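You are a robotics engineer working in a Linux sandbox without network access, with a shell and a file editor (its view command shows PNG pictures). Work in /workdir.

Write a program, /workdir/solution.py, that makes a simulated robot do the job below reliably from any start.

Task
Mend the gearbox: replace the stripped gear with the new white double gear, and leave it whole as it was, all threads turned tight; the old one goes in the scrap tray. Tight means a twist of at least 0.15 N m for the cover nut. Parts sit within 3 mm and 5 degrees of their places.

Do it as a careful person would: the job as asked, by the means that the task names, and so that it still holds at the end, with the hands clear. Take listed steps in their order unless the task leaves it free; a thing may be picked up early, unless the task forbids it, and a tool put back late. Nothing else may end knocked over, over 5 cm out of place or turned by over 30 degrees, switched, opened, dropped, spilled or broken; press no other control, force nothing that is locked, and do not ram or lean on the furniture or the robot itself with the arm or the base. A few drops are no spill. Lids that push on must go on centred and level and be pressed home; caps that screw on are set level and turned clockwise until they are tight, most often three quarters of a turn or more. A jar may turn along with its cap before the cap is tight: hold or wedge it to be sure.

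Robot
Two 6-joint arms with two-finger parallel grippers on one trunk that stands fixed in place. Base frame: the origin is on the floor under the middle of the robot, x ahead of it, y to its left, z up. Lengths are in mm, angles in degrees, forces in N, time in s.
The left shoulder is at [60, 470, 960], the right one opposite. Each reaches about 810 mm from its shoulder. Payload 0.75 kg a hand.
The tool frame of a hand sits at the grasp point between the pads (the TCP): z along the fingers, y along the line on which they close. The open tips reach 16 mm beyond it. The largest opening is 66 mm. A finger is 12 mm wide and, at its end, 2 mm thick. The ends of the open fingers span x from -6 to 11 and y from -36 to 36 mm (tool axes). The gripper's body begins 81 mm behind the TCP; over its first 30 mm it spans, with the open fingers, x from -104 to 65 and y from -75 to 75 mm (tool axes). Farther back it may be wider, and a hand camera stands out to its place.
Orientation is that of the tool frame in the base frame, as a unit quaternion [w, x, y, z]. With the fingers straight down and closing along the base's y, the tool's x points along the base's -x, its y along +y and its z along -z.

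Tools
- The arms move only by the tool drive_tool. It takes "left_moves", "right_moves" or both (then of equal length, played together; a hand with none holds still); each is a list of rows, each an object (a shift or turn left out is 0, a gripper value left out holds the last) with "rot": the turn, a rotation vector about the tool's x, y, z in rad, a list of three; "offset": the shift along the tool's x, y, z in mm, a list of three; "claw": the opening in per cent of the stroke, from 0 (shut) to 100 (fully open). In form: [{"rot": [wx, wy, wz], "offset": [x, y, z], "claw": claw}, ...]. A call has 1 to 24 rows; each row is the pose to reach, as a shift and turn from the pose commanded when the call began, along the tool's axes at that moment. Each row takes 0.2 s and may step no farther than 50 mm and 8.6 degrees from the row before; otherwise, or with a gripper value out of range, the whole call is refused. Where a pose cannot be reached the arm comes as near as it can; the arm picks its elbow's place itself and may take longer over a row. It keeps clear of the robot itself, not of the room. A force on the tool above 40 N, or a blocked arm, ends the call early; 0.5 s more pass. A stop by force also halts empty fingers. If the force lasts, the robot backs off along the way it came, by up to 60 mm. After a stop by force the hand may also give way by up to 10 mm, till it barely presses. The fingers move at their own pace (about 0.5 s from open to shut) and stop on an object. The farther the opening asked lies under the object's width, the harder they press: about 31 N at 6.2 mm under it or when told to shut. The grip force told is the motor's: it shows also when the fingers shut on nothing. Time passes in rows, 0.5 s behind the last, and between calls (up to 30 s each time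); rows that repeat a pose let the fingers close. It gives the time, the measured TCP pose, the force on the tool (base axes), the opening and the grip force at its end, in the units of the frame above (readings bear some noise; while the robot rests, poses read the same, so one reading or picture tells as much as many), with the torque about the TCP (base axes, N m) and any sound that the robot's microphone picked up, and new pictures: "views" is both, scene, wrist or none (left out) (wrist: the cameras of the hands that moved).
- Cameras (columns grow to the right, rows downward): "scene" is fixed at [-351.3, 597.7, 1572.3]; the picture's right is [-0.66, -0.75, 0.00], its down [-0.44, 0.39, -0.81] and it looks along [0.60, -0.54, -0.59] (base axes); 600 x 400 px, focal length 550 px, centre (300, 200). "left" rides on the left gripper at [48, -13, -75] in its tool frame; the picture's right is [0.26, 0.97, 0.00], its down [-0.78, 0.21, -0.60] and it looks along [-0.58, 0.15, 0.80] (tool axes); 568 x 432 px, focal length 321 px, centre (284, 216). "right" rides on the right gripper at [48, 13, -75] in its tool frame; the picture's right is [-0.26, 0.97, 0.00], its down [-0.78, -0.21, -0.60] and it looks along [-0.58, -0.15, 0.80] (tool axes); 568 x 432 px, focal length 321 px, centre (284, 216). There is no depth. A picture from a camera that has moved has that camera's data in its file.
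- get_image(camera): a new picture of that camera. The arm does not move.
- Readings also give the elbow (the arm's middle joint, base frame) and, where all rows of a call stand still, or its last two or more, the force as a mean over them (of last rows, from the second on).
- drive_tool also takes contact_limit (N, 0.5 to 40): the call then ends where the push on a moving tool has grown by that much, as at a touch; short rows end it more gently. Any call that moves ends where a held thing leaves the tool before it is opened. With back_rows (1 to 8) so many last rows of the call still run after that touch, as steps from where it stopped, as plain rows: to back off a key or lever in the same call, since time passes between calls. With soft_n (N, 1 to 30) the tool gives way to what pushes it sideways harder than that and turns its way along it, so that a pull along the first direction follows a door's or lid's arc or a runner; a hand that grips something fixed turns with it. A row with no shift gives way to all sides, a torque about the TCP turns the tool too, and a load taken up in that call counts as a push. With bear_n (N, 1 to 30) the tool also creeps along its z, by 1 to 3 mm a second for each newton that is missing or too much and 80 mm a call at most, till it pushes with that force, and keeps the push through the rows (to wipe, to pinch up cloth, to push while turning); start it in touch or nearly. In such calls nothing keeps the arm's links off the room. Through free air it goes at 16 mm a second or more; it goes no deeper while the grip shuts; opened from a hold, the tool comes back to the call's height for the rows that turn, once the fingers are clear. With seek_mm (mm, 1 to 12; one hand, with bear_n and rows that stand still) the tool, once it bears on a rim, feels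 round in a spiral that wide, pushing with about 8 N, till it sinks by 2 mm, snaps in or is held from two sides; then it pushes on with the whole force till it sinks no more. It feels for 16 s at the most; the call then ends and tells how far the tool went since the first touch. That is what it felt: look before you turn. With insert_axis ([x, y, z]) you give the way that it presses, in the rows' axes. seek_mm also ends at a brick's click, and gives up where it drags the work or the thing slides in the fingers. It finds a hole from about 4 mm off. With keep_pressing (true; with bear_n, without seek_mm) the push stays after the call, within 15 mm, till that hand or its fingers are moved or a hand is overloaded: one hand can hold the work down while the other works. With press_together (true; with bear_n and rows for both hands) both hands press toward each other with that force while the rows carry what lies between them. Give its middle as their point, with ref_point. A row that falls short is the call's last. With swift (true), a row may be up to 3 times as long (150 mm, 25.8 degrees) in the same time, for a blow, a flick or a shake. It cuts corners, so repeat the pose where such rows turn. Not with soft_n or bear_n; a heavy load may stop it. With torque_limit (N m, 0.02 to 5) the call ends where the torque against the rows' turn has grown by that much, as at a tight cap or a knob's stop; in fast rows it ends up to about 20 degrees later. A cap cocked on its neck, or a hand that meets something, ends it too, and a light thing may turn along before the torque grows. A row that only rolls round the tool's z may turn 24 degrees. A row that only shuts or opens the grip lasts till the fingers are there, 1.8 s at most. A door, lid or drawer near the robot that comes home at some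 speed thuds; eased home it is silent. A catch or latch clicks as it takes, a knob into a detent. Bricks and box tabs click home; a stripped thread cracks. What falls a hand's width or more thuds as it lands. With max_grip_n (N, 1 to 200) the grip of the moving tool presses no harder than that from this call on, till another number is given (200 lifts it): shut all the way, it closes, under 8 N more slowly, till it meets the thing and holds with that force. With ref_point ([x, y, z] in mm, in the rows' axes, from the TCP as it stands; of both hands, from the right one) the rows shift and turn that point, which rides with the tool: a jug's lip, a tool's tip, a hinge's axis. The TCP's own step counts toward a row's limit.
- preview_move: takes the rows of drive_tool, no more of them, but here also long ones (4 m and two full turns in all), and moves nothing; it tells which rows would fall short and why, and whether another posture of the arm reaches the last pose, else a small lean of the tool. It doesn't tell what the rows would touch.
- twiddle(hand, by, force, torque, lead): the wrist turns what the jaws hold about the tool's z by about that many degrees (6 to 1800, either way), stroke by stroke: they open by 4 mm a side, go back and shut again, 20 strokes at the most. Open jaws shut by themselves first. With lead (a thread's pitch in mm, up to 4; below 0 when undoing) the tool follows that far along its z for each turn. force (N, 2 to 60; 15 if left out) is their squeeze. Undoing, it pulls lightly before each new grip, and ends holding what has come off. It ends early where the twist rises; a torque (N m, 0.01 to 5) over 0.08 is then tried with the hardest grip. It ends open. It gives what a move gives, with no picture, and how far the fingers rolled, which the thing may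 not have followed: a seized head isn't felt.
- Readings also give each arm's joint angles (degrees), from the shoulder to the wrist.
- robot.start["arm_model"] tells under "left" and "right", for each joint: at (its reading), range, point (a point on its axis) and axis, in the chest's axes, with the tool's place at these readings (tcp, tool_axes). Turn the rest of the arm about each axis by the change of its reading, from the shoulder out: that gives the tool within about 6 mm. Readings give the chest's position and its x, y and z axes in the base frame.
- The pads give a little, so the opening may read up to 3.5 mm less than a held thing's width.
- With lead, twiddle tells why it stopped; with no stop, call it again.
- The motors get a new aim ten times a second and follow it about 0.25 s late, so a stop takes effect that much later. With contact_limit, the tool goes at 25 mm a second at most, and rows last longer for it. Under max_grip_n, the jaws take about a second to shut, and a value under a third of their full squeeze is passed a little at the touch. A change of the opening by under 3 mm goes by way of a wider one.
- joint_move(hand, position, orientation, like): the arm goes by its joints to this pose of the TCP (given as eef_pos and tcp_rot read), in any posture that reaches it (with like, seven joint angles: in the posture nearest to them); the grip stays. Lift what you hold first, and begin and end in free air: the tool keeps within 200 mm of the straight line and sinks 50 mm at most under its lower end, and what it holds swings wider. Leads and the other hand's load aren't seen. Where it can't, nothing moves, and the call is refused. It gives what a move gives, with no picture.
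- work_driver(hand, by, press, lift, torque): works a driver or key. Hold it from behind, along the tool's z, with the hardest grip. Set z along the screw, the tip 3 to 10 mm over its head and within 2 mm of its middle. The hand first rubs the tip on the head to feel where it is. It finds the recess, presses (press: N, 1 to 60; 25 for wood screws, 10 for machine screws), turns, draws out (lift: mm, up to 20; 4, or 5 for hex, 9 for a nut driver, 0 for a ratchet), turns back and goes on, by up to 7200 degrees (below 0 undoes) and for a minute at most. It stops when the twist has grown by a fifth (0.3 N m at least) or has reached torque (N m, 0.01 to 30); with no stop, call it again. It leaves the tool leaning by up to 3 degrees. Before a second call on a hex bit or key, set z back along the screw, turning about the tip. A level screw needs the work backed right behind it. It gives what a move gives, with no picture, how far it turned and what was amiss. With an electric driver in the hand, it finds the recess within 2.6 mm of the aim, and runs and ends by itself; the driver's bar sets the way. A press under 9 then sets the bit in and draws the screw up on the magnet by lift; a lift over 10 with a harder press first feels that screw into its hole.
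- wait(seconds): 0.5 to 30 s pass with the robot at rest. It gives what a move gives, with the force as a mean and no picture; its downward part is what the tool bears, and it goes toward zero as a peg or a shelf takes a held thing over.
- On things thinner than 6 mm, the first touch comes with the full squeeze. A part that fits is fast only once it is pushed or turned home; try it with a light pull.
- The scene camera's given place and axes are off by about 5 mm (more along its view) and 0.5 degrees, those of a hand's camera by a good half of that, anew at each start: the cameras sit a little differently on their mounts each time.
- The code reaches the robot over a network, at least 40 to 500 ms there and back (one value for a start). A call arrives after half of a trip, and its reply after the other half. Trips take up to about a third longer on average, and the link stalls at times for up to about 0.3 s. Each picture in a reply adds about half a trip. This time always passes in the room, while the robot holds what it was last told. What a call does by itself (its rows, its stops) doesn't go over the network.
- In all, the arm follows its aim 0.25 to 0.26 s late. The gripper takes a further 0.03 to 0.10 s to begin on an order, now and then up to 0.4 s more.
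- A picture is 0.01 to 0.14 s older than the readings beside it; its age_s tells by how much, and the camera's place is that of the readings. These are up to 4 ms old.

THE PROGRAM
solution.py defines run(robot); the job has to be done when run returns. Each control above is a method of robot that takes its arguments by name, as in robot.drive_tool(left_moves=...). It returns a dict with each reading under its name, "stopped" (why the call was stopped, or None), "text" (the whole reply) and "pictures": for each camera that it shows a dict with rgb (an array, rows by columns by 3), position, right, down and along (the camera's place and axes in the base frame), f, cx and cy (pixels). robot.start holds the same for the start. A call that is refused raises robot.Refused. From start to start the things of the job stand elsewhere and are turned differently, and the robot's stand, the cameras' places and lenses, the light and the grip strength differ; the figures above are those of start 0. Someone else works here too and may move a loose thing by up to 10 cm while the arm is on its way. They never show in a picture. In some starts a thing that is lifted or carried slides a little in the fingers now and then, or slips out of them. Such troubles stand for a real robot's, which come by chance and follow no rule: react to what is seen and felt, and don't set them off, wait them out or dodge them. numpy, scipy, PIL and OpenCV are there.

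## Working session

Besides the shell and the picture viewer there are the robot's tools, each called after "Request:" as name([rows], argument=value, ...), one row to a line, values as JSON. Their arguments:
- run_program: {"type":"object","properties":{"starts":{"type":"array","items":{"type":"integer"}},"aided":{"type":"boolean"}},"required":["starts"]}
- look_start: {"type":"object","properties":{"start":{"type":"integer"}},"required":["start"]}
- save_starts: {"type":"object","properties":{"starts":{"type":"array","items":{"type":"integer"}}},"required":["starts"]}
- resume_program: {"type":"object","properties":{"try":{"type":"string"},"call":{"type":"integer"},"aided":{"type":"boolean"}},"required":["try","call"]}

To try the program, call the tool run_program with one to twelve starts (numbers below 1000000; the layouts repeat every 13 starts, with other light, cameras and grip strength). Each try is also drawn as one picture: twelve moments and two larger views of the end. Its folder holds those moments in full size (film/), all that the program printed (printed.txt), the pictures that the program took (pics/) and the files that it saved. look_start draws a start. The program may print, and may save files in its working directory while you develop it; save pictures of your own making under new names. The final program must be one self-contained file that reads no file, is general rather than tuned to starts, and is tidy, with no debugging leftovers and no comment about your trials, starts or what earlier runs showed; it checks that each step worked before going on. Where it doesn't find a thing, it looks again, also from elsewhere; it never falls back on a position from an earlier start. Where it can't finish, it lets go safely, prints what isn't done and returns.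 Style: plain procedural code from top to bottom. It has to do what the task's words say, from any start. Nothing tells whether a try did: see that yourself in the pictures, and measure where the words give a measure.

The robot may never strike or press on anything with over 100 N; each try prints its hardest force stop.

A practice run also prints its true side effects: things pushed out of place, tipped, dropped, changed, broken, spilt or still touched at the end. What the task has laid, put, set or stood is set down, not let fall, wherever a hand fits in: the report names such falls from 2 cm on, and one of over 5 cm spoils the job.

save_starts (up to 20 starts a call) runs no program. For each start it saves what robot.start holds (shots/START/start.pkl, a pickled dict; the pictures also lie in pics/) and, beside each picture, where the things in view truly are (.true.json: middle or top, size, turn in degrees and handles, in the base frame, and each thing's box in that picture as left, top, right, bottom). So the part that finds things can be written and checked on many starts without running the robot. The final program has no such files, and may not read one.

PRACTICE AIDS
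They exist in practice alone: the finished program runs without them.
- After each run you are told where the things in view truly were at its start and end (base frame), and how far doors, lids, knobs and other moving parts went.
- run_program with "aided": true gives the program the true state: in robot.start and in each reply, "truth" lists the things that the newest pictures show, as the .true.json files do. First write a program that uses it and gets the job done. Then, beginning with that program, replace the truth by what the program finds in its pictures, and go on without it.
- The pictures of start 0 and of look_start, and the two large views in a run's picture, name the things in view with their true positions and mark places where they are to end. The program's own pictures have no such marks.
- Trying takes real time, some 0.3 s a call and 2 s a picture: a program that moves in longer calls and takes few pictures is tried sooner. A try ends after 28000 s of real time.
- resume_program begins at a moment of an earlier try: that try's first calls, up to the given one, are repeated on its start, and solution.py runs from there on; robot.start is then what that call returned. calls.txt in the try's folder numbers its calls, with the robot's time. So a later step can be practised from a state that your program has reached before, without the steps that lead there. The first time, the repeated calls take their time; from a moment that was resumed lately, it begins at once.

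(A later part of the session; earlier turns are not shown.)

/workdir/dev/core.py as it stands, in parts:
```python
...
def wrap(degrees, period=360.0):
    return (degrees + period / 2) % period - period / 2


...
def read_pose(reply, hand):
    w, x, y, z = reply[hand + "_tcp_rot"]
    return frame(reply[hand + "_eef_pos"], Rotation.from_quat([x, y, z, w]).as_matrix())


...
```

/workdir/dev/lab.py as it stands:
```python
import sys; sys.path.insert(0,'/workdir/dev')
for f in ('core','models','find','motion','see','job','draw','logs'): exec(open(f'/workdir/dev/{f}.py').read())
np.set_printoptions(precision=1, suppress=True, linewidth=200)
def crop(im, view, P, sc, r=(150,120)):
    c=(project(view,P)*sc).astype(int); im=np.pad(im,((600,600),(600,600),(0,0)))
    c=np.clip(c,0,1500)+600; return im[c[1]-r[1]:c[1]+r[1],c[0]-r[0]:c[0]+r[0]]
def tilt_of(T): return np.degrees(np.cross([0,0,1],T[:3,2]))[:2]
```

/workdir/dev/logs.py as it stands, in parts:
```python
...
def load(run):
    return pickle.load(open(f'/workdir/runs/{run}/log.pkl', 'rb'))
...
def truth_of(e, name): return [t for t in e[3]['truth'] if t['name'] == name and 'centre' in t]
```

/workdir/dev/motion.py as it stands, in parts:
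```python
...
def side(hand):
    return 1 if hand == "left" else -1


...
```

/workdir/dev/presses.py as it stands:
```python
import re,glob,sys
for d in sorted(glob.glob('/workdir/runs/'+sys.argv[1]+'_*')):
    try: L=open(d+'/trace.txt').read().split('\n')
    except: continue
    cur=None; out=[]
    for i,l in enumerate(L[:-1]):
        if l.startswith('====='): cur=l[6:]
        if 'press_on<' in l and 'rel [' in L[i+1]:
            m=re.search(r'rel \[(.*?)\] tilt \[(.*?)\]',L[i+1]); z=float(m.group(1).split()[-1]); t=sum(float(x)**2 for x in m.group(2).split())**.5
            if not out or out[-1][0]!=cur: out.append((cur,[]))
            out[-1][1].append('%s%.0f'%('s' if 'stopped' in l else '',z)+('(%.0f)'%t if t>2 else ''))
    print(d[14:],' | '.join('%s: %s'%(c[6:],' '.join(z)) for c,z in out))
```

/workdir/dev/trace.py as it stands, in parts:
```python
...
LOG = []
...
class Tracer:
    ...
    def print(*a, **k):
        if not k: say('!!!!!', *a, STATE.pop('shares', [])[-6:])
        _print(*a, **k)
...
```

Request:
run_program(starts=[33,34,35,36,37,38,39,40,41,42,43,44], aided=true)

```text
start 33: the program ran to its end; ended at 700 s after 519 calls; force stops 0; side effects: none; picture: runs/017_start33/film.png
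truly, at the start (base frame, mm): gearbox frame middle [465.0, -133.0, 769.0], turned -129.0 degrees; pinion middle [492.0, -99.0, 772.0], turned -129.0 degrees; white double gear middle [325.0, -222.0, 737.0], turned -180.0 degrees; blue gear middle [444.0, -158.0, 789.0], turned -129.0 degrees; gearbox cover middle [465.0, -133.0, 806.0], turned -129.0 degrees; cover nut middle [513.0, -74.0, 817.0], turned -129.0 degrees; cover nut middle [416.0, -192.0, 817.0], turned -129.0 degrees; stripped gear middle [469.0, -129.0, 783.0], turned -129.0 degrees; scrap tray top [583.0, 59.0, 724.0], turned -158.0 degrees; insulated screwdriver middle [432.0, -337.0, 726.0], turned 135.0 degrees; short link middle [458.0, -374.0, 728.0], turned -155.0 degrees; circuit board middle [340.0, -467.0, 726.0], turned -130.0 degrees; long link middle [585.0, -259.0, 728.0], turned -127.0 degrees
truly, at the end (base frame, mm): gearbox frame middle [473.0, -126.0, 769.0], turned -131.0 degrees; pinion middle [501.0, -93.0, 772.0], turned -177.0 degrees; white double gear middle [477.0, -121.0, 783.0], turned 125.0 degrees; blue gear middle [452.0, -150.0, 789.0], turned 168.0 degrees; gearbox cover middle [473.0, -126.0, 806.0], turned -131.0 degrees; cover nut middle [522.0, -68.0, 817.0], turned 102.0 degrees; cover nut middle [423.0, -184.0, 817.0], turned 114.0 degrees; stripped gear middle [589.0, 73.0, 741.0], turned -100.0 degrees; scrap tray top [582.0, 59.0, 724.0], turned -158.0 degrees; circuit board middle [340.0, -467.0, 726.0], turned -130.0 degrees; cross screwdriver middle [389.0, -573.0, 735.0], turned -131.0 degrees; short link middle [458.0, -374.0, 728.0], turned -155.0 degrees; insulated screwdriver middle [432.0, -337.0, 726.0], turned 135.0 degrees; pen middle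 [389.0, -643.0, 725.0], turned -123.0 degrees; iron cord middle [264.0, -700.0, 726.0]; solder dispenser middle [467.0, -629.0, 729.0], turned 145.0 degrees
truly, parts that move: printed wheel turns from 0 (shut) to 360 (open) degrees: 0 at the start, 0 to 0 on the way, 0 at the end; speed knob turns from 0 (shut) to 270 (open) degrees: 0 at the start, 0 to 0 on the way, 0 at the end; enter key slides from 0 (shut) to 2 (open) mm: -0 at the start, -0 to -0 on the way, -0 at the end
Once more: the blue gear is not where it was

start 34: the program ran to its end; ended at 861 s after 604 calls; force stops 0; side effects: none; picture: runs/017_start34/film.png
truly, at the start (base frame, mm): gearbox frame middle [428.0, -34.0, 769.0], turned -72.0 degrees; pinion middle [415.0, 8.0, 772.0], turned -72.0 degrees; white double gear middle [348.0, -195.0, 737.0], turned -46.0 degrees; blue gear middle [438.0, -65.0, 789.0], turned -72.0 degrees; gearbox cover middle [428.0, -34.0, 806.0], turned -72.0 degrees; cover nut middle [405.0, 38.0, 817.0], turned -72.0 degrees; cover nut middle [452.0, -107.0, 817.0], turned -72.0 degrees; stripped gear middle [428.0, -28.0, 783.0], turned -72.0 degrees; scrap tray top [403.0, 216.0, 724.0], turned -94.0 degrees; scrap tray middle [403.0, 216.0, 734.0], turned -94.0 degrees; insulated screwdriver middle [544.0, -183.0, 726.0], turned 180.0 degrees
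truly, at the end (base frame, mm): gearbox frame middle [435.0, -37.0, 769.0], turned -71.0 degrees; pinion middle [421.0, 5.0, 772.0], turned -99.0 degrees; white double gear middle [433.0, -31.0, 783.0], turned -59.0 degrees; blue gear middle [446.0, -67.0, 789.0], turned -104.0 degrees; gearbox cover middle [436.0, -36.0, 806.0], turned -71.0 degrees; cover nut middle [410.0, 35.0, 817.0], turned -61.0 degrees; cover nut middle [461.0, -108.0, 817.0], turned -140.0 degrees; stripped gear middle [410.0, 213.0, 741.0], turned -57.0 degrees; scrap tray top [403.0, 216.0, 724.0], turned -94.0 degrees; scrap tray middle [403.0, 216.0, 734.0], turned -94.0 degrees; circuit board middle [570.0, -340.0, 726.0], turned -85.0 degrees
truly, parts that move: printed wheel turns from 0 (shut) to 360 (open) degrees: 0 at the start, 0 to 0 on the way, 0 at the end; space bar slides from 0 (shut) to 2 (open) mm: -0 at the start, -0 to -0 on the way, -0 at the end; speed knob turns from 0 (shut) to 270 (open) degrees: 0 at the start, 0 to 0 on the way, 0 at the end; direction switch turns from -25 (shut) to 25 (open) degrees: -0 at the start, -0 to -0 on the way, -0 at the end; meter dial turns from 0 (shut) to 270 (open) degrees: 0 at the start, 0 to 0 on the way, 0 at the end
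Once more: the fingers are not round the left nut
Once more: the gearbox does not stay in its place

start 35: the program ran to its end; ended at 828 s after 586 calls; force stops 0; side effects: none; picture: runs/017_start35/film.png
truly, at the start (base frame, mm): gearbox frame middle [391.0, 83.0, 769.0], turned -85.0 degrees; pinion middle [387.0, 127.0, 772.0], turned -85.0 degrees; white double gear middle [502.0, -66.0, 737.0], turned 22.0 degrees; blue gear middle [393.0, 51.0, 789.0], turned -85.0 degrees; gearbox cover middle [391.0, 83.0, 806.0], turned -85.0 degrees; cover nut middle [385.0, 159.0, 817.0], turned -85.0 degrees; cover nut middle [397.0, 7.0, 817.0], turned -85.0 degrees; stripped gear middle [391.0, 89.0, 783.0], turned -85.0 degrees; scrap tray top [518.0, 169.0, 724.0], turned 176.0 degrees; scrap tray middle [518.0, 169.0, 734.0], turned 176.0 degrees; insulated screwdriver middle [594.0, -133.0, 726.0], turned 180.0 degrees; short link middle [639.0, -141.0, 728.0], turned -110.0 degrees; test probe middle [604.0, 240.0, 726.0], turned -90.0 degrees; printed wheel middle [622.0, 348.0, 760.0], turned to 0.0 degrees (shut 0.0, open 360.0); long link middle [647.0, 30.0, 728.0], turned -82.0 degrees; circuit board middle [620.0, -290.0, 726.0], turned -85.0 degrees
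truly, at the end (base frame, mm): gearbox frame middle [398.0, 75.0, 769.0], turned -85.0 degrees; pinion middle [393.0, 119.0, 772.0], turned -154.0 degrees; white double gear middle [397.0, 81.0, 783.0], turned 44.0 degrees; blue gear middle [401.0, 43.0, 789.0], turned -32.0 degrees; gearbox cover middle [397.0, 74.0, 806.0], turned -85.0 degrees; cover nut middle [391.0, 150.0, 817.0], turned -81.0 degrees; cover nut middle [405.0, -1.0, 817.0], turned -85.0 degrees; stripped gear middle [519.0, 162.0, 741.0], turned -61.0 degrees; scrap tray top [518.0, 169.0, 724.0], turned 176.0 degrees; speed knob middle [609.0, 482.0, 752.0], turned to 0.0 degrees (shut 0.0, open 270.0); printed wheel middle [622.0, 348.0, 760.0], turned to 0.0 degrees (shut 0.0, open 360.0); scrap tray middle [518.0, 169.0, 734.0], turned 176.0 degrees; motor test rig middle [622.0, 420.0, 751.0], turned -90.0 degrees
truly, parts that move: printed wheel turns from 0 (shut) to 360 (open) degrees: 0 at the start, 0 to 0 on the way, 0 at the end; speed knob turns from 0 (shut) to 270 (open) degrees: 0 at the start, 0 to 0 on the way, 0 at the end; direction switch turns from -25 (shut) to 25 (open) degrees: -0 at the start, -0 to -0 on the way, -0 at the end; space bar slides from 0 (shut) to 2 (open) mm: -0 at the start, -0 to -0 on the way, -0 at the end
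Once more: the blue gear slipped out of the hand

start 36: the program ran to its end; ended at 892 s after 497 calls; force stops 0; side effects: none; picture: runs/017_start36/film.png
truly, at the start (base frame, mm): gearbox frame middle [428.0, -7.0, 769.0], turned -57.0 degrees; pinion middle [404.0, 30.0, 772.0], turned -57.0 degrees; white double gear middle [402.0, -180.0, 737.0], turned 54.0 degrees; blue gear middle [445.0, -34.0, 789.0], turned -57.0 degrees; gearbox cover middle [428.0, -7.0, 806.0], turned -57.0 degrees; cover nut middle [387.0, 57.0, 817.0], turned -57.0 degrees; cover nut middle [469.0, -71.0, 817.0], turned -57.0 degrees; stripped gear middle [426.0, -2.0, 783.0], turned -57.0 degrees; scrap tray top [403.0, 199.0, 724.0], turned -111.0 degrees; scrap tray middle [403.0, 199.0, 734.0], turned -111.0 degrees; insulated screwdriver middle [544.0, -183.0, 726.0], turned 180.0 degrees; test probe middle [554.0, 190.0, 726.0], turned -90.0 degrees; short link middle [589.0, -191.0, 728.0], turned -110.0 degrees; circuit board middle [570.0, -340.0, 726.0], turned -85.0 degrees; printed wheel middle [572.0, 298.0, 760.0], turned to 0.0 degrees (shut 0.0, open 360.0); long link middle [597.0, -20.0, 728.0], turned -82.0 degrees
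truly, at the end (base frame, mm): gearbox frame middle [422.0, -7.0, 769.0], turned -63.0 degrees; pinion middle [402.0, 32.0, 772.0], turned -82.0 degrees; white double gear middle [419.0, -2.0, 783.0], turned 44.0 degrees; blue gear middle [437.0, -35.0, 789.0], turned -84.0 degrees; gearbox cover middle [422.0, -7.0, 806.0], turned -63.0 degrees; cover nut middle [387.0, 60.0, 817.0], turned -34.0 degrees; cover nut middle [457.0, -75.0, 817.0], turned -135.0 degrees; stripped gear middle [403.0, 204.0, 741.0], turned -43.0 degrees; scrap tray top [403.0, 199.0, 724.0], turned -112.0 degrees; scrap tray middle [403.0, 199.0, 734.0], turned -112.0 degrees; printed wheel middle [572.0, 298.0, 760.0], turned to 0.0 degrees (shut 0.0, open 360.0); circuit board middle [570.0, -340.0, 726.0], turned -85.0 degrees; motor test rig middle [572.0, 370.0, 751.0], turned -90.0 degrees; test probe middle [554.0, 190.0, 726.0], turned -90.0 degrees
truly, parts that move: printed wheel turns from 0 (shut) to 360 (open) degrees: 0 at the start, 0 to 0 on the way, 0 at the end; speed knob turns from 0 (shut) to 270 (open) degrees: 0 at the start, 0 to 0 on the way, 0 at the end; space bar slides from 0 (shut) to 2 (open) mm: -0 at the start, -0 to -0 on the way, -0 at the end; direction switch turns from -25 (shut) to 25 (open) degrees: -0 at the start, -0 to -0 on the way, -0 at the end

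start 37: the program ran to its end; ended at 801 s after 477 calls; force stops 0; side effects: none; picture: runs/017_start37/film.png
truly, at the start (base frame, mm): gearbox frame middle [439.0, -57.0, 769.0], turned -120.0 degrees; pinion middle [462.0, -19.0, 772.0], turned -120.0 degrees; white double gear middle [574.0, -123.0, 737.0], turned 71.0 degrees; blue gear middle [423.0, -84.0, 789.0], turned -120.0 degrees; gearbox cover middle [439.0, -57.0, 806.0], turned -120.0 degrees; cover nut middle [478.0, 9.0, 817.0], turned -120.0 degrees; cover nut middle [401.0, -122.0, 817.0], turned -120.0 degrees; stripped gear middle [443.0, -52.0, 783.0], turned -120.0 degrees; scrap tray top [591.0, 72.0, 724.0], turned -144.0 degrees; insulated screwdriver middle [468.0, -301.0, 726.0], turned 135.0 degrees; short link middle [493.0, -339.0, 728.0], turned -155.0 degrees; scrap tray middle [591.0, 72.0, 734.0], turned -144.0 degrees; circuit board middle [375.0, -431.0, 726.0], turned -130.0 degrees; long link middle [620.0, -224.0, 728.0], turned -127.0 degrees; cross screwdriver middle [424.0, -537.0, 735.0], turned -131.0 degrees
truly, at the end (base frame, mm): gearbox frame middle [448.0, -46.0, 769.0], turned -121.0 degrees; pinion middle [471.0, -8.0, 772.0], turned -179.0 degrees; white double gear middle [451.0, -41.0, 783.0], turned 43.0 degrees; blue gear middle [431.0, -73.0, 789.0], turned 177.0 degrees; gearbox cover middle [448.0, -46.0, 806.0], turned -121.0 degrees; cover nut middle [487.0, 19.0, 817.0], turned 147.0 degrees; cover nut middle [408.0, -111.0, 817.0], turned 111.0 degrees; stripped gear middle [593.0, 73.0, 741.0], turned -97.0 degrees; scrap tray top [591.0, 72.0, 724.0], turned -144.0 degrees; circuit board middle [375.0,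 -431.0, 726.0], turned -130.0 degrees; cross screwdriver middle [424.0, -537.0, 735.0], turned -131.0 degrees; short link middle [493.0, -339.0, 728.0], turned -155.0 degrees; insulated screwdriver middle [468.0, -301.0, 726.0], turned 135.0 degrees; pen middle [424.0, -608.0, 725.0], turned -123.0 degrees; iron cord middle [299.0, -665.0, 726.0]; solder dispenser middle [502.0, -594.0, 729.0], turned 145.0 degrees
truly, parts that move: printed wheel turns from 0 (shut) to 360 (open) degrees: 0 at the start, 0 to 0 on the way, 0 at the end; enter key slides from 0 (shut) to 2 (open) mm: -0 at the start, -0 to -0 on the way, -0 at the end; space bar slides from 0 (shut) to 2 (open) mm: -0 at the start, -0 to -0 on the way, -0 at the end

start 38: the program ran to its end; ended at 789 s after 513 calls; force stops 0; side effects: none; picture: runs/017_start38/film.png
truly, at the start (base frame, mm): gearbox frame middle [379.0, 59.0, 769.0], turned -65.0 degrees; pinion middle [361.0, 99.0, 772.0], turned -65.0 degrees; white double gear middle [333.0, -137.0, 737.0], turned -110.0 degrees; blue gear middle [393.0, 30.0, 789.0], turned -65.0 degrees; gearbox cover middle [379.0, 59.0, 806.0], turned -65.0 degrees; cover nut middle [347.0, 128.0, 817.0], turned -65.0 degrees; cover nut middle [411.0, -10.0, 817.0], turned -65.0 degrees; stripped gear middle [378.0, 65.0, 783.0], turned -65.0 degrees; scrap tray top [380.0, 242.0, 724.0], turned -72.0 degrees; scrap tray middle [380.0, 242.0, 734.0], turned -72.0 degrees; insulated screwdriver middle [544.0, -83.0, 726.0], turned 180.0 degrees; test probe middle [554.0, 290.0, 726.0], turned -90.0 degrees; short link middle [589.0, -91.0, 728.0], turned -110.0 degrees; circuit board middle [570.0, -240.0, 726.0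], turned -85.0 degrees; printed wheel middle [572.0, 398.0, 760.0], turned to 0.0 degrees (shut 0.0, open 360.0); long link middle [597.0, 80.0, 728.0], turned -82.0 degrees
truly, at the end (base frame, mm): gearbox frame middle [358.0, 63.0, 769.0], turned -71.0 degrees; pinion middle [344.0, 105.0, 772.0], turned -132.0 degrees; white double gear middle [356.0, 69.0, 783.0], turned -84.0 degrees; blue gear middle [368.0, 33.0, 789.0], turned -24.0 degrees; gearbox cover middle [359.0, 64.0, 806.0], turned -72.0 degrees; cover nut middle [334.0, 135.0, 817.0], turned -65.0 degrees; cover nut middle [382.0, -9.0, 817.0], turned -141.0 degrees; stripped gear middle [385.0, 237.0, 741.0], turned -54.0 degrees; scrap tray top [380.0, 242.0, 724.0], turned -72.0 degrees; scrap tray middle [380.0, 242.0, 734.0], turned -72.0 degrees; printed wheel middle [572.0, 398.0, 760.0], turned to 0.0 degrees (shut 0.0, open 360.0); test probe middle [554.0, 290.0, 726.0], turned -90.0 degrees; circuit board middle [570.0, -240.0, 726.0], turned -85.0 degrees
truly, parts that move: printed wheel turns from 0 (shut) to 360 (open) degrees: 0 at the start, 0 to 0 on the way, 0 at the end; speed knob turns from 0 (shut) to 270 (open) degrees: 0 at the start, 0 to 0 on the way, 0 at the end; space bar slides from 0 (shut) to 2 (open) mm: -0 at the start, -0 to -0 on the way, -0 at the end; direction switch turns from -25 (shut) to 25 (open) degrees: -0 at the start, -0 to -0 on the way, -0 at the end

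start 39: the program ran to its end; ended at 1052 s after 652 calls; force stops 0; side effects: none; picture: runs/017_start39/film.png
truly, at the start (base frame, mm): gearbox frame middle [447.0, 52.0, 769.0], turned -106.0 degrees; pinion middle [459.0, 95.0, 772.0], turned -106.0 degrees; white double gear middle [389.0, -131.0, 737.0], turned 9.0 degrees; blue gear middle [439.0, 22.0, 789.0], turned -106.0 degrees; gearbox cover middle [447.0, 52.0, 806.0], turned -106.0 degrees; cover nut middle [468.0, 125.0, 817.0], turned -106.0 degrees; cover nut middle [427.0, -21.0, 817.0], turned -106.0 degrees; stripped gear middle [450.0, 58.0, 783.0], turned -106.0 degrees; scrap tray top [472.0, 218.0, 724.0], turned -92.0 degrees; scrap tray middle [472.0, 218.0, 734.0], turned -92.0 degrees; test probe middle [604.0, 240.0, 726.0], turned -90.0 degrees; printed wheel middle [622.0, 348.0, 760.0], turned to 0.0 degrees (shut 0.0, open 360.0); motor test rig middle [622.0, 420.0, 751.0], turned -90.0 degrees; USB cable middle [712.0, 271.0, 735.0]; direction switch middle [639.0, 475.0, 756.0], turned to -0.0 degrees (shut -25.0, open 25.0); long link middle [647.0, 30.0, 728.0], turned -82.0 degrees
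truly, at the end (base frame, mm): gearbox frame middle [451.0, 55.0, 769.0], turned -106.0 degrees; pinion middle [462.0, 97.0, 772.0], turned -95.0 degrees; white double gear middle [452.0, 60.0, 783.0], turned -1.0 degrees; blue gear middle [442.0, 24.0, 789.0], turned -57.0 degrees; gearbox cover middle [451.0, 55.0, 806.0], turned -106.0 degrees; cover nut middle [471.0, 128.0, 817.0], turned -111.0 degrees; cover nut middle [430.0, -19.0, 817.0], turned 136.0 degrees; stripped gear middle [483.0, 211.0, 741.0], turned -81.0 degrees; scrap tray top [486.0, 207.0, 724.0], turned -93.0 degrees; scrap tray middle [486.0, 207.0, 734.0], turned -93.0 degrees
truly, parts that move: printed wheel turns from 0 (shut) to 360 (open) degrees: 0 at the start, 0 to 0 on the way, 0 at the end; direction switch turns from -25 (shut) to 25 (open) degrees: -0 at the start, -0 to -0 on the way, -0 at the end; speed knob turns from 0 (shut) to 270 (open) degrees: 0 at the start, 0 to 0 on the way, 0 at the end; space bar slides from 0 (shut) to 2 (open) mm: -0 at the start, -0 to -0 on the way, -0 at the end; test button slides from 0 (shut) to 2 (open) mm: -0 at the start, -0 to -0 on the way, -0 at the end
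Once more: the cover slipped out of the hand
Once more: the left hand does not settle at the cover
Once more: the left nut is not where it was
Once more: the left nut did not go on

start 40: the program ran to its end; ended at 715 s after 516 calls; force stops 0; side effects: none; picture: runs/017_start40/film.png
truly, at the start (base frame, mm): gearbox frame middle [338.0, 27.0, 769.0], turned -68.0 degrees; pinion middle [321.0, 68.0, 772.0], turned -68.0 degrees; white double gear middle [353.0, -154.0, 737.0], turned -25.0 degrees; blue gear middle [350.0, -3.0, 789.0], turned -68.0 degrees; gearbox cover middle [338.0, 27.0, 806.0], turned -68.0 degrees; cover nut middle [309.0, 97.0, 817.0], turned -68.0 degrees; cover nut middle [366.0, -44.0, 817.0], turned -68.0 degrees; stripped gear middle [336.0, 33.0, 783.0], turned -68.0 degrees; scrap tray top [402.0, 241.0, 724.0], turned -83.0 degrees; scrap tray middle [402.0, 241.0, 734.0], turned -83.0 degrees; test probe middle [504.0, 240.0, 726.0], turned -90.0 degrees; insulated screwdriver middle [494.0, -133.0, 726.0], turned 180.0 degrees; printed wheel middle [522.0, 348.0, 760.0], turned to 0.0 degrees (shut 0.0, open 360.0); short link middle [539.0, -141.0, 728.0], turned -110.0 degrees; long link middle [547.0, 30.0, 728.0], turned -82.0 degrees; USB cable middle [612.0, 271.0, 735.0]
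truly, at the end (base frame, mm): gearbox frame middle [341.0, 21.0, 769.0], turned -68.0 degrees; pinion middle [324.0, 62.0, 772.0], turned -100.0 degrees; white double gear middle [339.0, 27.0, 783.0], turned -39.0 degrees; blue gear middle [353.0, -9.0, 789.0], turned -12.0 degrees; gearbox cover middle [341.0, 22.0, 806.0], turned -68.0 degrees; cover nut middle [313.0, 92.0, 817.0], turned -70.0 degrees; cover nut middle [369.0, -49.0, 817.0], turned -136.0 degrees; stripped gear middle [401.0, 241.0, 741.0], turned -34.0 degrees; scrap tray top [402.0, 241.0, 724.0], turned -83.0 degrees; scrap tray middle [402.0, 241.0, 734.0], turned -83.0 degrees; printed wheel middle [522.0, 348.0, 760.0], turned to 0.0 degrees (shut 0.0, open 360.0); speed knob middle [509.0, 482.0, 752.0], turned to 0.0 degrees (shut 0.0, open 270.0); motor test rig middle [522.0, 420.0, 751.0], turned -90.0 degrees; circuit board middle [520.0, -290.0, 726.0], turned -85.0 degrees; test probe middle [504.0, 240.0, 726.0], turned -90.0 degrees; cross screwdriver middle [630.0, -330.0, 735.0], turned -86.0 degrees
truly, parts that move: printed wheel turns from 0 (shut) to 360 (open) degrees: 0 at the start, 0 to 0 on the way, 0 at the end; speed knob turns from 0 (shut) to 270 (open) degrees: 0 at the start, 0 to 0 on the way, 0 at the end; direction switch turns from -25 (shut) to 25 (open) degrees: -0 at the start, -0 to -0 on the way, -0 at the end

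start 41: the program ran to its end; ended at 891 s after 535 calls; force stops 0; side effects: none; picture: runs/017_start41/film.png
truly, at the start (base frame, mm): gearbox frame middle [440.0, 39.0, 769.0], turned -104.0 degrees; pinion middle [451.0, 82.0, 772.0], turned -104.0 degrees; white double gear middle [397.0, -133.0, 737.0], turned -80.0 degrees; blue gear middle [432.0, 8.0, 789.0], turned -104.0 degrees; gearbox cover middle [440.0, 39.0, 806.0], turned -104.0 degrees; cover nut middle [459.0, 113.0, 817.0], turned -104.0 degrees; cover nut middle [421.0, -34.0, 817.0], turned -104.0 degrees; stripped gear middle [442.0, 45.0, 783.0], turned -104.0 degrees; scrap tray top [490.0, 225.0, 724.0], turned -117.0 degrees; scrap tray middle [490.0, 225.0, 734.0], turned -117.0 degrees; insulated screwdriver middle [594.0, -133.0, 726.0], turned 180.0 degrees; test probe middle [604.0, 240.0, 726.0], turned -90.0 degrees; printed wheel middle [622.0, 348.0, 760.0], turned to 0.0 degrees (shut 0.0, open 360.0); short link middle [639.0, -141.0, 728.0], turned -110.0 degrees
truly, at the end (base frame, mm): gearbox frame middle [424.0, 39.0, 769.0], turned -99.0 degrees; pinion middle [431.0, 82.0, 772.0], turned -100.0 degrees; white double gear middle [425.0, 44.0, 783.0], turned -99.0 degrees; blue gear middle [419.0, 7.0, 789.0], turned -99.0 degrees; gearbox cover middle [425.0, 39.0, 806.0], turned -99.0 degrees; cover nut middle [436.0, 114.0, 817.0], turned -105.0 degrees; cover nut middle [413.0, -37.0, 817.0], turned 110.0 degrees; stripped gear middle [490.0, 228.0, 741.0], turned -75.0 degrees; scrap tray top [490.0, 225.0, 724.0], turned -117.0 degrees; scrap tray middle [490.0, 225.0, 734.0], turned -117.0 degrees; speed knob middle [609.0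, 482.0, 752.0], turned to 0.0 degrees (shut 0.0, open 270.0); printed wheel middle [622.0, 348.0, 760.0], turned to 0.0 degrees (shut 0.0, open 360.0); motor test rig middle [622.0, 420.0, 751.0], turned -90.0 degrees
truly, parts that move: printed wheel turns from 0 (shut) to 360 (open) degrees: 0 at the start, 0 to 0 on the way, 0 at the end; speed knob turns from 0 (shut) to 270 (open) degrees: 0 at the start, 0 to 0 on the way, 0 at the end; space bar slides from 0 (shut) to 2 (open) mm: -0 at the start, -0 to -0 on the way, -0 at the end; direction switch turns from -25 (shut) to 25 (open) degrees: -0 at the start, -0 to -0 on the way, -0 at the end

start 42: the program ran to its end; ended at 737 s after 526 calls; force stops 0; side effects: none; picture: runs/017_start42/film.png
truly, at the start (base frame, mm): gearbox frame middle [434.0, -48.0, 769.0], turned -88.0 degrees; pinion middle [432.0, -4.0, 772.0], turned -88.0 degrees; white double gear middle [311.0, -82.0, 737.0], turned -177.0 degrees; blue gear middle [435.0, -80.0, 789.0], turned -88.0 degrees; gearbox cover middle [434.0, -48.0, 806.0], turned -88.0 degrees; cover nut middle [431.0, 28.0, 817.0], turned -88.0 degrees; cover nut middle [436.0, -124.0, 817.0], turned -88.0 degrees; stripped gear middle [435.0, -42.0, 783.0], turned -88.0 degrees; scrap tray top [321.0, 159.0, 724.0], turned -89.0 degrees; scrap tray middle [321.0, 159.0, 734.0], turned -89.0 degrees; printed wheel middle [522.0, 248.0, 760.0], turned to 0.0 degrees (shut 0.0, open 360.0); test probe middle [504.0, 140.0, 726.0], turned -90.0 degrees; insulated screwdriver middle [494.0, -233.0, 726.0], turned 180.0 degrees; motor test rig middle [522.0, 320.0, 751.0], turned -90.0 degrees; short link middle [539.0,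 -241.0, 728.0], turned -110.0 degrees; USB cable middle [612.0, 171.0, 735.0]
truly, at the end (base frame, mm): gearbox frame middle [442.0, -50.0, 769.0], turned -84.0 degrees; pinion middle [437.0, -6.0, 772.0], turned -62.0 degrees; white double gear middle [441.0, -44.0, 783.0], turned 127.0 degrees; blue gear middle [445.0, -82.0, 789.0], turned -126.0 degrees; gearbox cover middle [442.0, -50.0, 806.0], turned -84.0 degrees; cover nut middle [434.0, 26.0, 817.0], turned -72.0 degrees; cover nut middle [449.0, -125.0, 817.0], turned 176.0 degrees; stripped gear middle [327.0, 160.0, 741.0], turned -81.0 degrees; scrap tray top [321.0, 159.0, 724.0], turned -89.0 degrees; scrap tray middle [321.0, 159.0, 734.0], turned -89.0 degrees; circuit board middle [520.0, -390.0, 726.0], turned -85.0 degrees; motor test rig middle [522.0, 320.0, 751.0], turned -90.0 degrees; printed wheel middle [522.0, 248.0, 760.0], turned to 0.0 degrees (shut 0.0, open 360.0); insulated screwdriver middle [494.0, -233.0, 726.0], turned 180.0 degrees; short link middle [539.0, -241.0, 728.0], turned -110.0 degrees; cross screwdriver middle [630.0, -430.0, 735.0], turned -86.0 degrees
truly, parts that move: printed wheel turns from 0 (shut) to 360 (open) degrees: 0 at the start, 0 to 0 on the way, 0 at the end; speed knob turns from 0 (shut) to 270 (open) degrees: 0 at the start, 0 to 0 on the way, 0 at the end; space bar slides from 0 (shut) to 2 (open) mm: -0 at the start, -0 to -0 on the way, -0 at the end; direction switch turns from -25 (shut) to 25 (open) degrees: -0 at the start, -0 to -0 on the way, -0 at the end; meter dial turns from 0 (shut) to 270 (open) degrees: 0 at the start, 0 to 0 on the way, 0 at the end
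Once more: the blue gear slipped out of the hand
Once more: the cover is not where it was

start 43: the program ran to its end; ended at 708 s after 510 calls; force stops 0; side effects: none; picture: runs/017_start43/film.png
truly, at the start (base frame, mm): gearbox frame middle [313.0, 184.0, 769.0], turned -108.0 degrees; pinion middle [327.0, 226.0, 772.0], turned -108.0 degrees; white double gear middle [291.0, -39.0, 737.0], turned 156.0 degrees; blue gear middle [303.0, 153.0, 789.0], turned -108.0 degrees; gearbox cover middle [313.0, 184.0, 806.0], turned -108.0 degrees; cover nut middle [336.0, 256.0, 817.0], turned -108.0 degrees; cover nut middle [290.0, 111.0, 817.0], turned -108.0 degrees; stripped gear middle [316.0, 189.0, 783.0], turned -108.0 degrees; scrap tray top [342.0, 367.0, 724.0], turned -80.0 degrees; insulated screwdriver middle [444.0, 17.0, 726.0], turned 180.0 degrees; short link middle [489.0, 9.0, 728.0], turned -110.0 degrees; printed wheel middle [472.0, 498.0, 760.0], turned to 0.0 degrees (shut 0.0, open 360.0); scrap tray middle [342.0, 367.0, 734.0], turned -80.0 degrees; circuit board middle [470.0, -140.0, 726.0], turned -85.0 degrees; test probe middle [454.0, 390.0, 726.0], turned -90.0 degrees; motor test rig middle [472.0, 570.0, 751.0], turned -90.0 degrees
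truly, at the end (base frame, mm): gearbox frame middle [321.0, 182.0, 769.0], turned -107.0 degrees; pinion middle [333.0, 224.0, 772.0], turned -176.0 degrees; white double gear middle [322.0, 188.0, 783.0], turned -130.0 degrees; blue gear middle [311.0, 151.0, 789.0], turned -69.0 degrees; gearbox cover middle [321.0, 182.0, 806.0], turned -107.0 degrees; cover nut middle [343.0, 255.0, 817.0], turned -151.0 degrees; cover nut middle [298.0, 109.0, 817.0], turned -119.0 degrees; stripped gear middle [334.0, 369.0, 741.0], turned -77.0 degrees; scrap tray top [342.0, 366.0, 724.0], turned -79.0 degrees; scrap tray middle [342.0, 366.0, 734.0], turned -79.0 degrees; test probe middle [454.0, 390.0, 726.0], turned -90.0 degrees; printed wheel middle [472.0, 498.0, 760.0], turned to 0.0 degrees (shut 0.0, open 360.0); motor test rig middle [472.0, 570.0, 751.0], turned -90.0 degrees; long link middle [497.0, 180.0, 728.0], turned -82.0 degrees; iron cord middle [581.0, -359.0, 726.0]; spray button middle [640.0, -480.0, 844.0], slid to -0.0 (shut 0.0, open 6.0)
truly, parts that move: printed wheel turns from 0 (shut) to 360 (open) degrees: 0 at the start, 0 to 0 on the way, 0 at the end; spray button slides from 0 (shut) to 6 (open) mm: -0 at the start, -0 to -0 on the way, -0 at the end; speed knob turns from 0 (shut) to 270 (open) degrees: 0 at the start, 0 to 0 on the way, 0 at the end; space bar slides from 0 (shut) to 2 (open) mm: -0 at the start, -0 to -0 on the way, -0 at the end; direction switch turns from -25 (shut) to 25 (open) degrees: -0 at the start, -0 to -0 on the way, -0 at the end; enter key slides from 0 (shut) to 2 (open) mm: -0 at the start, -0 to -0 on the way, -0 at the end

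start 44: the program ran to its end; ended at 761 s after 531 calls; force stops 0; side effects: none; picture: runs/017_start44/film.png
truly, at the start (base frame, mm): gearbox frame middle [411.0, 13.0, 769.0], turned -109.0 degrees; pinion middle [425.0, 54.0, 772.0], turned -109.0 degrees; white double gear middle [399.0, -136.0, 737.0], turned -167.0 degrees; blue gear middle [400.0, -18.0, 789.0], turned -109.0 degrees; gearbox cover middle [411.0, 13.0, 806.0], turned -109.0 degrees; cover nut middle [435.0, 84.0, 817.0], turned -109.0 degrees; cover nut middle [386.0, -59.0, 817.0], turned -109.0 degrees; stripped gear middle [414.0, 18.0, 783.0], turned -109.0 degrees; scrap tray top [464.0, 198.0, 724.0], turned -92.0 degrees; scrap tray middle [464.0, 198.0, 734.0], turned -92.0 degrees; test probe middle [554.0, 190.0, 726.0], turned -90.0 degrees; insulated screwdriver middle [544.0, -183.0, 726.0], turned 180.0 degrees; printed wheel middle [572.0, 298.0, 760.0], turned to 0.0 degrees (shut 0.0, open 360.0); short link middle [589.0, -191.0, 728.0], turned -110.0 degrees; long link middle [597.0, -20.0, 728.0], turned -82.0 degrees; red meter lead middle [640.0, 35.0, 726.0]
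truly, at the end (base frame, mm): gearbox frame middle [402.0, 13.0, 769.0], turned -109.0 degrees; pinion middle [416.0, 55.0, 772.0], turned -53.0 degrees; white double gear middle [404.0, 19.0, 783.0], turned 169.0 degrees; blue gear middle [392.0, -17.0, 789.0], turned -167.0 degrees; gearbox cover middle [402.0, 13.0, 806.0], turned -109.0 degrees; cover nut middle [426.0, 85.0, 817.0], turned -125.0 degrees; cover nut middle [377.0, -59.0, 817.0], turned 133.0 degrees; stripped gear middle [469.0, 198.0, 741.0], turned -93.0 degrees; scrap tray top [464.0, 198.0, 724.0], turned -92.0 degrees; scrap tray middle [464.0, 198.0, 734.0], turned -92.0 degrees; motor test rig middle [572.0, 370.0, 751.0], turned -90.0 degrees; printed wheel middle [572.0, 298.0, 760.0], turned to 0.0 degrees (shut 0.0, open 360.0); circuit board middle [570.0, -340.0, 726.0], turned -85.0 degrees; test probe middle [554.0, 190.0, 726.0], turned -90.0 degrees
truly, parts that move: printed wheel turns from 0 (shut) to 360 (open) degrees: 0 at the start, 0 to 0 on the way, 0 at the end; speed knob turns from 0 (shut) to 270 (open) degrees: 0 at the start, 0 to 0 on the way, 0 at the end; direction switch turns from -25 (shut) to 25 (open) degrees: -0 at the start, -0 to -0 on the way, -0 at the end; enter key slides from 0 (shut) to 2 (open) mm: -0 at the start, -0 to -0 on the way, -0 at the end
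Once more: the cover is not where it was
Once more: the fingers are not round the right nut
```

```bash
cd /workdir; cp solution.py dev/solution017.py; python dev/presses.py 017; for s in runs/017_*; do echo -n "${s:9} "; grep "pull_tight<" $s/trace.txt | grep -v "new_grip\|press<" | sed -e 's/.*\] \(-*[0-9.]*\) w [0-9.]* \([0-9.]*\) roll \(-*[0-9.]*\)\(.\{0,9\}\).*/\1@\3\4/' | tr '\n' '|'; echo; done; grep -n "!!!!!\|-----" runs/017_*/trace.txt | cut -c9-170
```

```text
017_start33 white gear: 12 12 0 | blue gear: 11 1 | cover: -1 | right nut: 8 7 | left nut: 7
017_start34 white gear: 13 1 | blue gear: 10 0 | cover: -0 | right nut: 5 | left nut: 6
017_start35 white gear: 12 12 12 12 12 9 1 | blue gear: 10 1 | cover: -0 | right nut: 6 | left nut: 6
017_start36 white gear: 32(4) 27(3) 18 9 0 | blue gear: 1 | cover: 16 s-0 | right nut: 8 | left nut: 1
017_start37 white gear: 12 6 0 | blue gear: 10 1 | cover: -0 | right nut: 4 | left nut: 6
017_start38 white gear: 12 0 | blue gear: 10 0 | cover: -1 | right nut: 6 | left nut: 3
017_start39 white gear: 20 12 1 | blue gear: 28(6) s16(4) 11 -0 | cover: 9 2 | right nut: 6 | left nut: 8 8 5
017_start40 white gear: 13 1 | blue gear: 10 0 | cover: 15 s-1 | right nut: 6 | left nut: 5
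017_start41 white gear: 12 1 | blue gear: 10 -0 | cover: -0 | right nut: 7 | left nut: 6
017_start42 white gear: 25(2) 1 | blue gear: 24 2 | cover: 1 | right nut: 6 | left nut: 6
017_start43 white gear: 41 s25(3) 3 0 | blue gear: 10 1 | cover: 8(4) 7(4) -0 | right nut: 7 | left nut: 8
017_start44 white gear: 31(3) 17 1 | blue gear: 30 s18(3) 12 6 1 | cover: 6 1 | right nut: 7 | left nut: 7
start33 -0.11@45.3 stopped |0.4@61.1  |-0.13@60.1 stopped |0.35@76.1  |
start34 -0.09@43.3 stopped |0.42@58.5  |-0.25@30.2 stopped |0.36@45.5  |
start35 -0.12@63.4 stopped |0.28@79.6  |-0.24@39.1 stopped |0.3@54.3  |
start36 -0.16@35.0 stopped |0.37@50.6  |-0.14@43.1 stopped |0.33@58.8  |
start37 -0.04@61.5 stopped |0.33@77.2  |-0.02@53.9 stopped |0.28@70.0  |
start38 -0.28@27.5 stopped |0.4@42.2  |-0.15@18.2 stopped |0.35@33.5  |
start39 -0.17@62.8 stopped |0.39@78.2  |-0.17@31.7 stopped |0.37@47.3  |
start40 -0.18@44.6 stopped |0.25@60.6  |-0.24@35.4 stopped |0.23@51.4  |
start41 -0.12@85.0 stopped |0.14@101.3  |-0.19@43.1 stopped |0.21@59.0  |
start42 -0.22@35.9 stopped |0.34@51.2  |-0.16@35.2 stopped |0.22@51.4  |
start43 -0.21@35.1 stopped |0.41@49.9  |-0.21@62.5 stopped |0.32@77.5  |
start44 -0.24@-161.1 stopped |0.45@-146.0  |-0.2@20.0 stopped |0.38@35.2  |
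_start33/trace.txt:297:!!!!! Once more: the blue gear is not where it was []
_start34/trace.txt:576:!!!!! Once more: the fingers are not round the left nut []
_start34/trace.txt:577:----- recover left nut [401.7  47.8 720. ]
_start34/trace.txt:702:!!!!! Once more: the gearbox does not stay in its place []
_start35/trace.txt:253:!!!!! Once more: the blue gear slipped out of the hand []
_start35/trace.txt:254:----- recover blue gear [378.7  79.5 720. ]
_start39/trace.txt:238:!!!!! Once more: the cover slipped out of the hand []
_start39/trace.txt:239:----- recover cover [403.1 277.6 720. ]
_start39/trace.txt:437:!!!!! Once more: the left hand does not settle at the cover []
_start39/trace.txt:600:!!!!! Once more: the left nut is not where it was []
_start39/trace.txt:632:!!!!! Once more: the left nut did not go on []
_start42/trace.txt:240:!!!!! Once more: the blue gear slipped out of the hand []
_start42/trace.txt:241:----- recover blue gear [ 301.3 -179.   720. ]
_start42/trace.txt:354:!!!!! Once more: the cover is not where it was []
_start44/trace.txt:320:!!!!! Once more: the cover is not where it was []
_start44/trace.txt:492:!!!!! Once more: the fingers are not round the right nut []
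```

```bash
cd /workdir && cat > dev/tight.py <<'E'
exec(open('/workdir/dev/lab.py').read())
import re,glob
for d in sorted(glob.glob('/workdir/runs/'+sys.argv[1]+'_*')):
    run=d.split('/')[-1]; start,LOG=load(run); L=open(d+'/trace.txt').read().split('\n')
    E={e[0]:e for e in LOG}
    for i,l in enumerate(L):
        m=re.match(r'\s*(\d+) t=\d+ (.) pull_tight<',l)
        if not m or 'stopped' not in l: continue
        n=int(m.group(1)); hand={'l':'left','r':'right'}[m.group(2)]
        def rel(k):
            e=E[k]; P=read_pose(E[n][3],hand); nut=min(truth_of(e,'cover nut'),key=lambda t:np.hypot(*(np.array(t['centre'][:2])-P[:2,3]))); b=truth_of(e,'gearbox frame')[0]
            return nut['yaw']-b['yaw'],b['yaw']
        rl=lambda k:-side(hand)*E[k][3][hand+'_joint angles'][6]
        tq=lambda k:E[k][3][hand+'_torque'][2]
        a=max(k for k in E if k<n and E[k][1]=='get_image'); b=min(k for k in E if k>n and E[k][1]=='get_image')
        s=max(k for k in E if k<a and 'torque_limit' in E[k][2])
        try: r0,b0=rel(a); r1,b1=rel(b)
        except Exception: r0=b0=r1=b1=0
        print(run[4:],hand[0],'stroke stop %.0f tq %.2f | start %.0f stop +%.0f tq %.2f, pressed %.2f Fz %.0f, end +%.0f tq %.2f Fz %.0f grip %.0f w %.1f| nut turned %.0f box %.0f'%(rl(s),tq(s),rl(n-1),rl(n)-rl(n-1),tq(n),tq(n+1),E[n+1][3][hand+'_wrist_force'][2],rl(n+2)-rl(n-1),tq(n+2),E[n+2][3][hand+'_wrist_force'][2],E[n+2][3][hand+'_grasp_force'],E[n+2][3][hand+'_width'],-wrap(r1-r0),-(b1-b0)))
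E
python dev/tight.py 017
```

```text
start33 r stroke stop 38 tq -0.13 | start 38 stop +8 tq -0.11, pressed 0.02 Fz 29, end +24 tq 0.40 Fz 33 grip 33 w 20.6| nut turned 21 box -0
start33 r stroke stop 54 tq -0.10 | start 53 stop +7 tq -0.13, pressed -0.09 Fz 8, end +23 tq 0.35 Fz 10 grip 33 w 20.6| nut turned 18 box -0
start34 r stroke stop 38 tq -0.12 | start 37 stop +6 tq -0.09, pressed -0.04 Fz 10, end +21 tq 0.42 Fz 12 grip 30 w 20.5| nut turned 18 box -0
start34 l stroke stop 29 tq -0.19 | start 28 stop +2 tq -0.25, pressed -0.04 Fz 5, end +18 tq 0.36 Fz 6 grip 31 w 20.5| nut turned 13 box -0
start35 l stroke stop 58 tq -0.12 | start 58 stop +5 tq -0.12, pressed 0.01 Fz 16, end +22 tq 0.28 Fz 16 grip 33 w 20.6| nut turned 13 box -0
start35 l stroke stop 36 tq -0.21 | start 34 stop +5 tq -0.24, pressed -0.10 Fz 12, end +20 tq 0.30 Fz 11 grip 33 w 20.6| nut turned 13 box -0
start36 r stroke stop 22 tq -0.06 | start 22 stop +13 tq -0.16, pressed -0.09 Fz 10, end +29 tq 0.37 Fz 17 grip 33 w 20.6| nut turned 25 box -0
start36 l stroke stop 37 tq -0.12 | start 36 stop +7 tq -0.14, pressed -0.09 Fz 4, end +22 tq 0.33 Fz 4 grip 33 w 20.3| nut turned 18 box -0
start37 r stroke stop 45 tq -0.14 | start 45 stop +16 tq -0.04, pressed 0.02 Fz 24, end +32 tq 0.33 Fz 30 grip 25 w 20.9| nut turned 24 box -0
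start37 r stroke stop 40 tq -0.06 | start 39 stop +15 tq -0.02, pressed -0.10 Fz 7, end +31 tq 0.28 Fz 11 grip 25 w 20.5| nut turned 20 box -0
start38 r stroke stop 27 tq -0.22 | start 25 stop +2 tq -0.28, pressed -0.18 Fz 11, end +17 tq 0.40 Fz 7 grip 33 w 20.8| nut turned 8 box -0
start38 l stroke stop 16 tq -0.15 | start 16 stop +3 tq -0.15, pressed -0.05 Fz 17, end +18 tq 0.35 Fz 16 grip 33 w 20.6| nut turned 14 box -0
start39 r stroke stop 52 tq -0.10 | start 51 stop +12 tq -0.17, pressed -0.06 Fz 8, end +28 tq 0.39 Fz 14 grip 32 w 20.5| nut turned 21 box -0
start39 l stroke stop 28 tq -0.13 | start 28 stop +4 tq -0.17, pressed -0.04 Fz 11, end +19 tq 0.37 Fz 4 grip 33 w 20.5| nut turned 17 box -0
start40 r stroke stop 43 tq -0.16 | start 42 stop +2 tq -0.18, pressed -0.08 Fz 12, end +18 tq 0.25 Fz 13 grip 28 w 21.0| nut turned 7 box -0
start40 l stroke stop 34 tq -0.24 | start 33 stop +3 tq -0.24, pressed -0.04 Fz 12, end +19 tq 0.23 Fz 10 grip 28 w 21.0| nut turned 4 box -0
start41 r stroke stop 100 tq -0.14 | start 79 stop +6 tq -0.12, pressed -0.09 Fz 12, end +22 tq 0.14 Fz 7 grip 27 w 20.7| nut turned 4 box 1
start41 l stroke stop 41 tq -0.15 | start 41 stop +2 tq -0.19, pressed -0.06 Fz 10, end +18 tq 0.21 Fz 11 grip 27 w 21.1| nut turned 6 box -0
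start42 r stroke stop 31 tq -0.15 | start 30 stop +6 tq -0.22, pressed -0.10 Fz 7, end +21 tq 0.34 Fz 10 grip 30 w 20.5| nut turned 16 box -0
start42 l stroke stop 23 tq -0.13 | start 21 stop +14 tq -0.16, pressed -0.04 Fz 10, end +30 tq 0.22 Fz 8 grip 30 w 20.8| nut turned 16 box -0
start43 l stroke stop 34 tq -0.19 | start 33 stop +2 tq -0.21, pressed -0.02 Fz 6, end +17 tq 0.41 Fz 5 grip 33 w 20.5| nut turned 11 box 1
start43 l stroke stop 57 tq -0.11 | start 57 stop +6 tq -0.21, pressed -0.16 Fz 14, end +21 tq 0.32 Fz 16 grip 33 w 20.5| nut turned 14 box -0
start44 r stroke stop -161 tq -0.20 | start -162 stop +1 tq -0.24, pressed -0.11 Fz 13, end +16 tq 0.45 Fz 11 grip 34 w 20.4| nut turned 12 box -0
start44 l stroke stop 15 tq -0.12 | start 14 stop +6 tq -0.20, pressed -0.07 Fz 16, end +22 tq 0.38 Fz 17 grip 33 w 20.4| nut turned 18 box -0
```

```bash
cd /workdir && cat > dev/tight2.py <<'E'
import re,glob,sys,pickle
import numpy as np
wrap=lambda d:(d+180)%360-180
for d in sorted(glob.glob('/workdir/runs/'+sys.argv[1]+'_*')):
    try: start,LOG=pickle.load(open(d+'/log.pkl','rb'))
    except Exception: continue
    L=open(d+'/trace.txt').read().split('\n'); E={e[0]:e for e in LOG}; out=[]
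    for i,l in enumerate(L):
        m=re.match(r'\s*(\d+) t=\d+ (.) pull_tight<',l)
        if not m or 'stopped' not in l: continue
        n=int(m.group(1)); hand={'l':'left','r':'right'}[m.group(2)]
        j=max(k for k in range(i) if 'press_on<' in L[k]); p=int(L[j].split()[0])
        seq=[]
        for k in range(p,min(k for k in E if k>n and E[k][1]=='get_image')+1):
            if E[k][1]!='get_image': continue
            tr=[t for t in E[k][3]['truth'] if 'centre' in t]; c=np.array(E[k][3]['pictures'][E[k][2]['camera']]['position'])
            P=np.array(E[max(q for q in E if q<k and E[q][1]!='get_image')][3][hand+'_eef_pos'])
            nuts=[t for t in tr if t['name']=='cover nut' and np.hypot(*(np.array(t['centre'][:2])-P[:2]))<40]; b=[t for t in tr if t['name']=='gearbox frame']
            if nuts and b: seq.append(nuts[0]['yaw']-b[0]['yaw'])
        out.append('%s past %d (before pull %d) tq %.2f grip %.0f'%(hand[0],wrap(seq[0]-seq[-1]),wrap(seq[0]-seq[-2]),E[n+2][3][hand+'_torque'][2],E[n+2][3][hand+'_grasp_force']))
    print(d[14:],' | '.join(out))
E
python dev/tight2.py '01[67]'
```

```text
Traceback (most recent call last):
  File "/workdir/dev/tight2.py", line 12, in <module>
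    j=max(k for k in range(i) if 'press_on<' in L[k]); p=int(L[j].split()[0])
ValueError: max() iterable argument is empty
```

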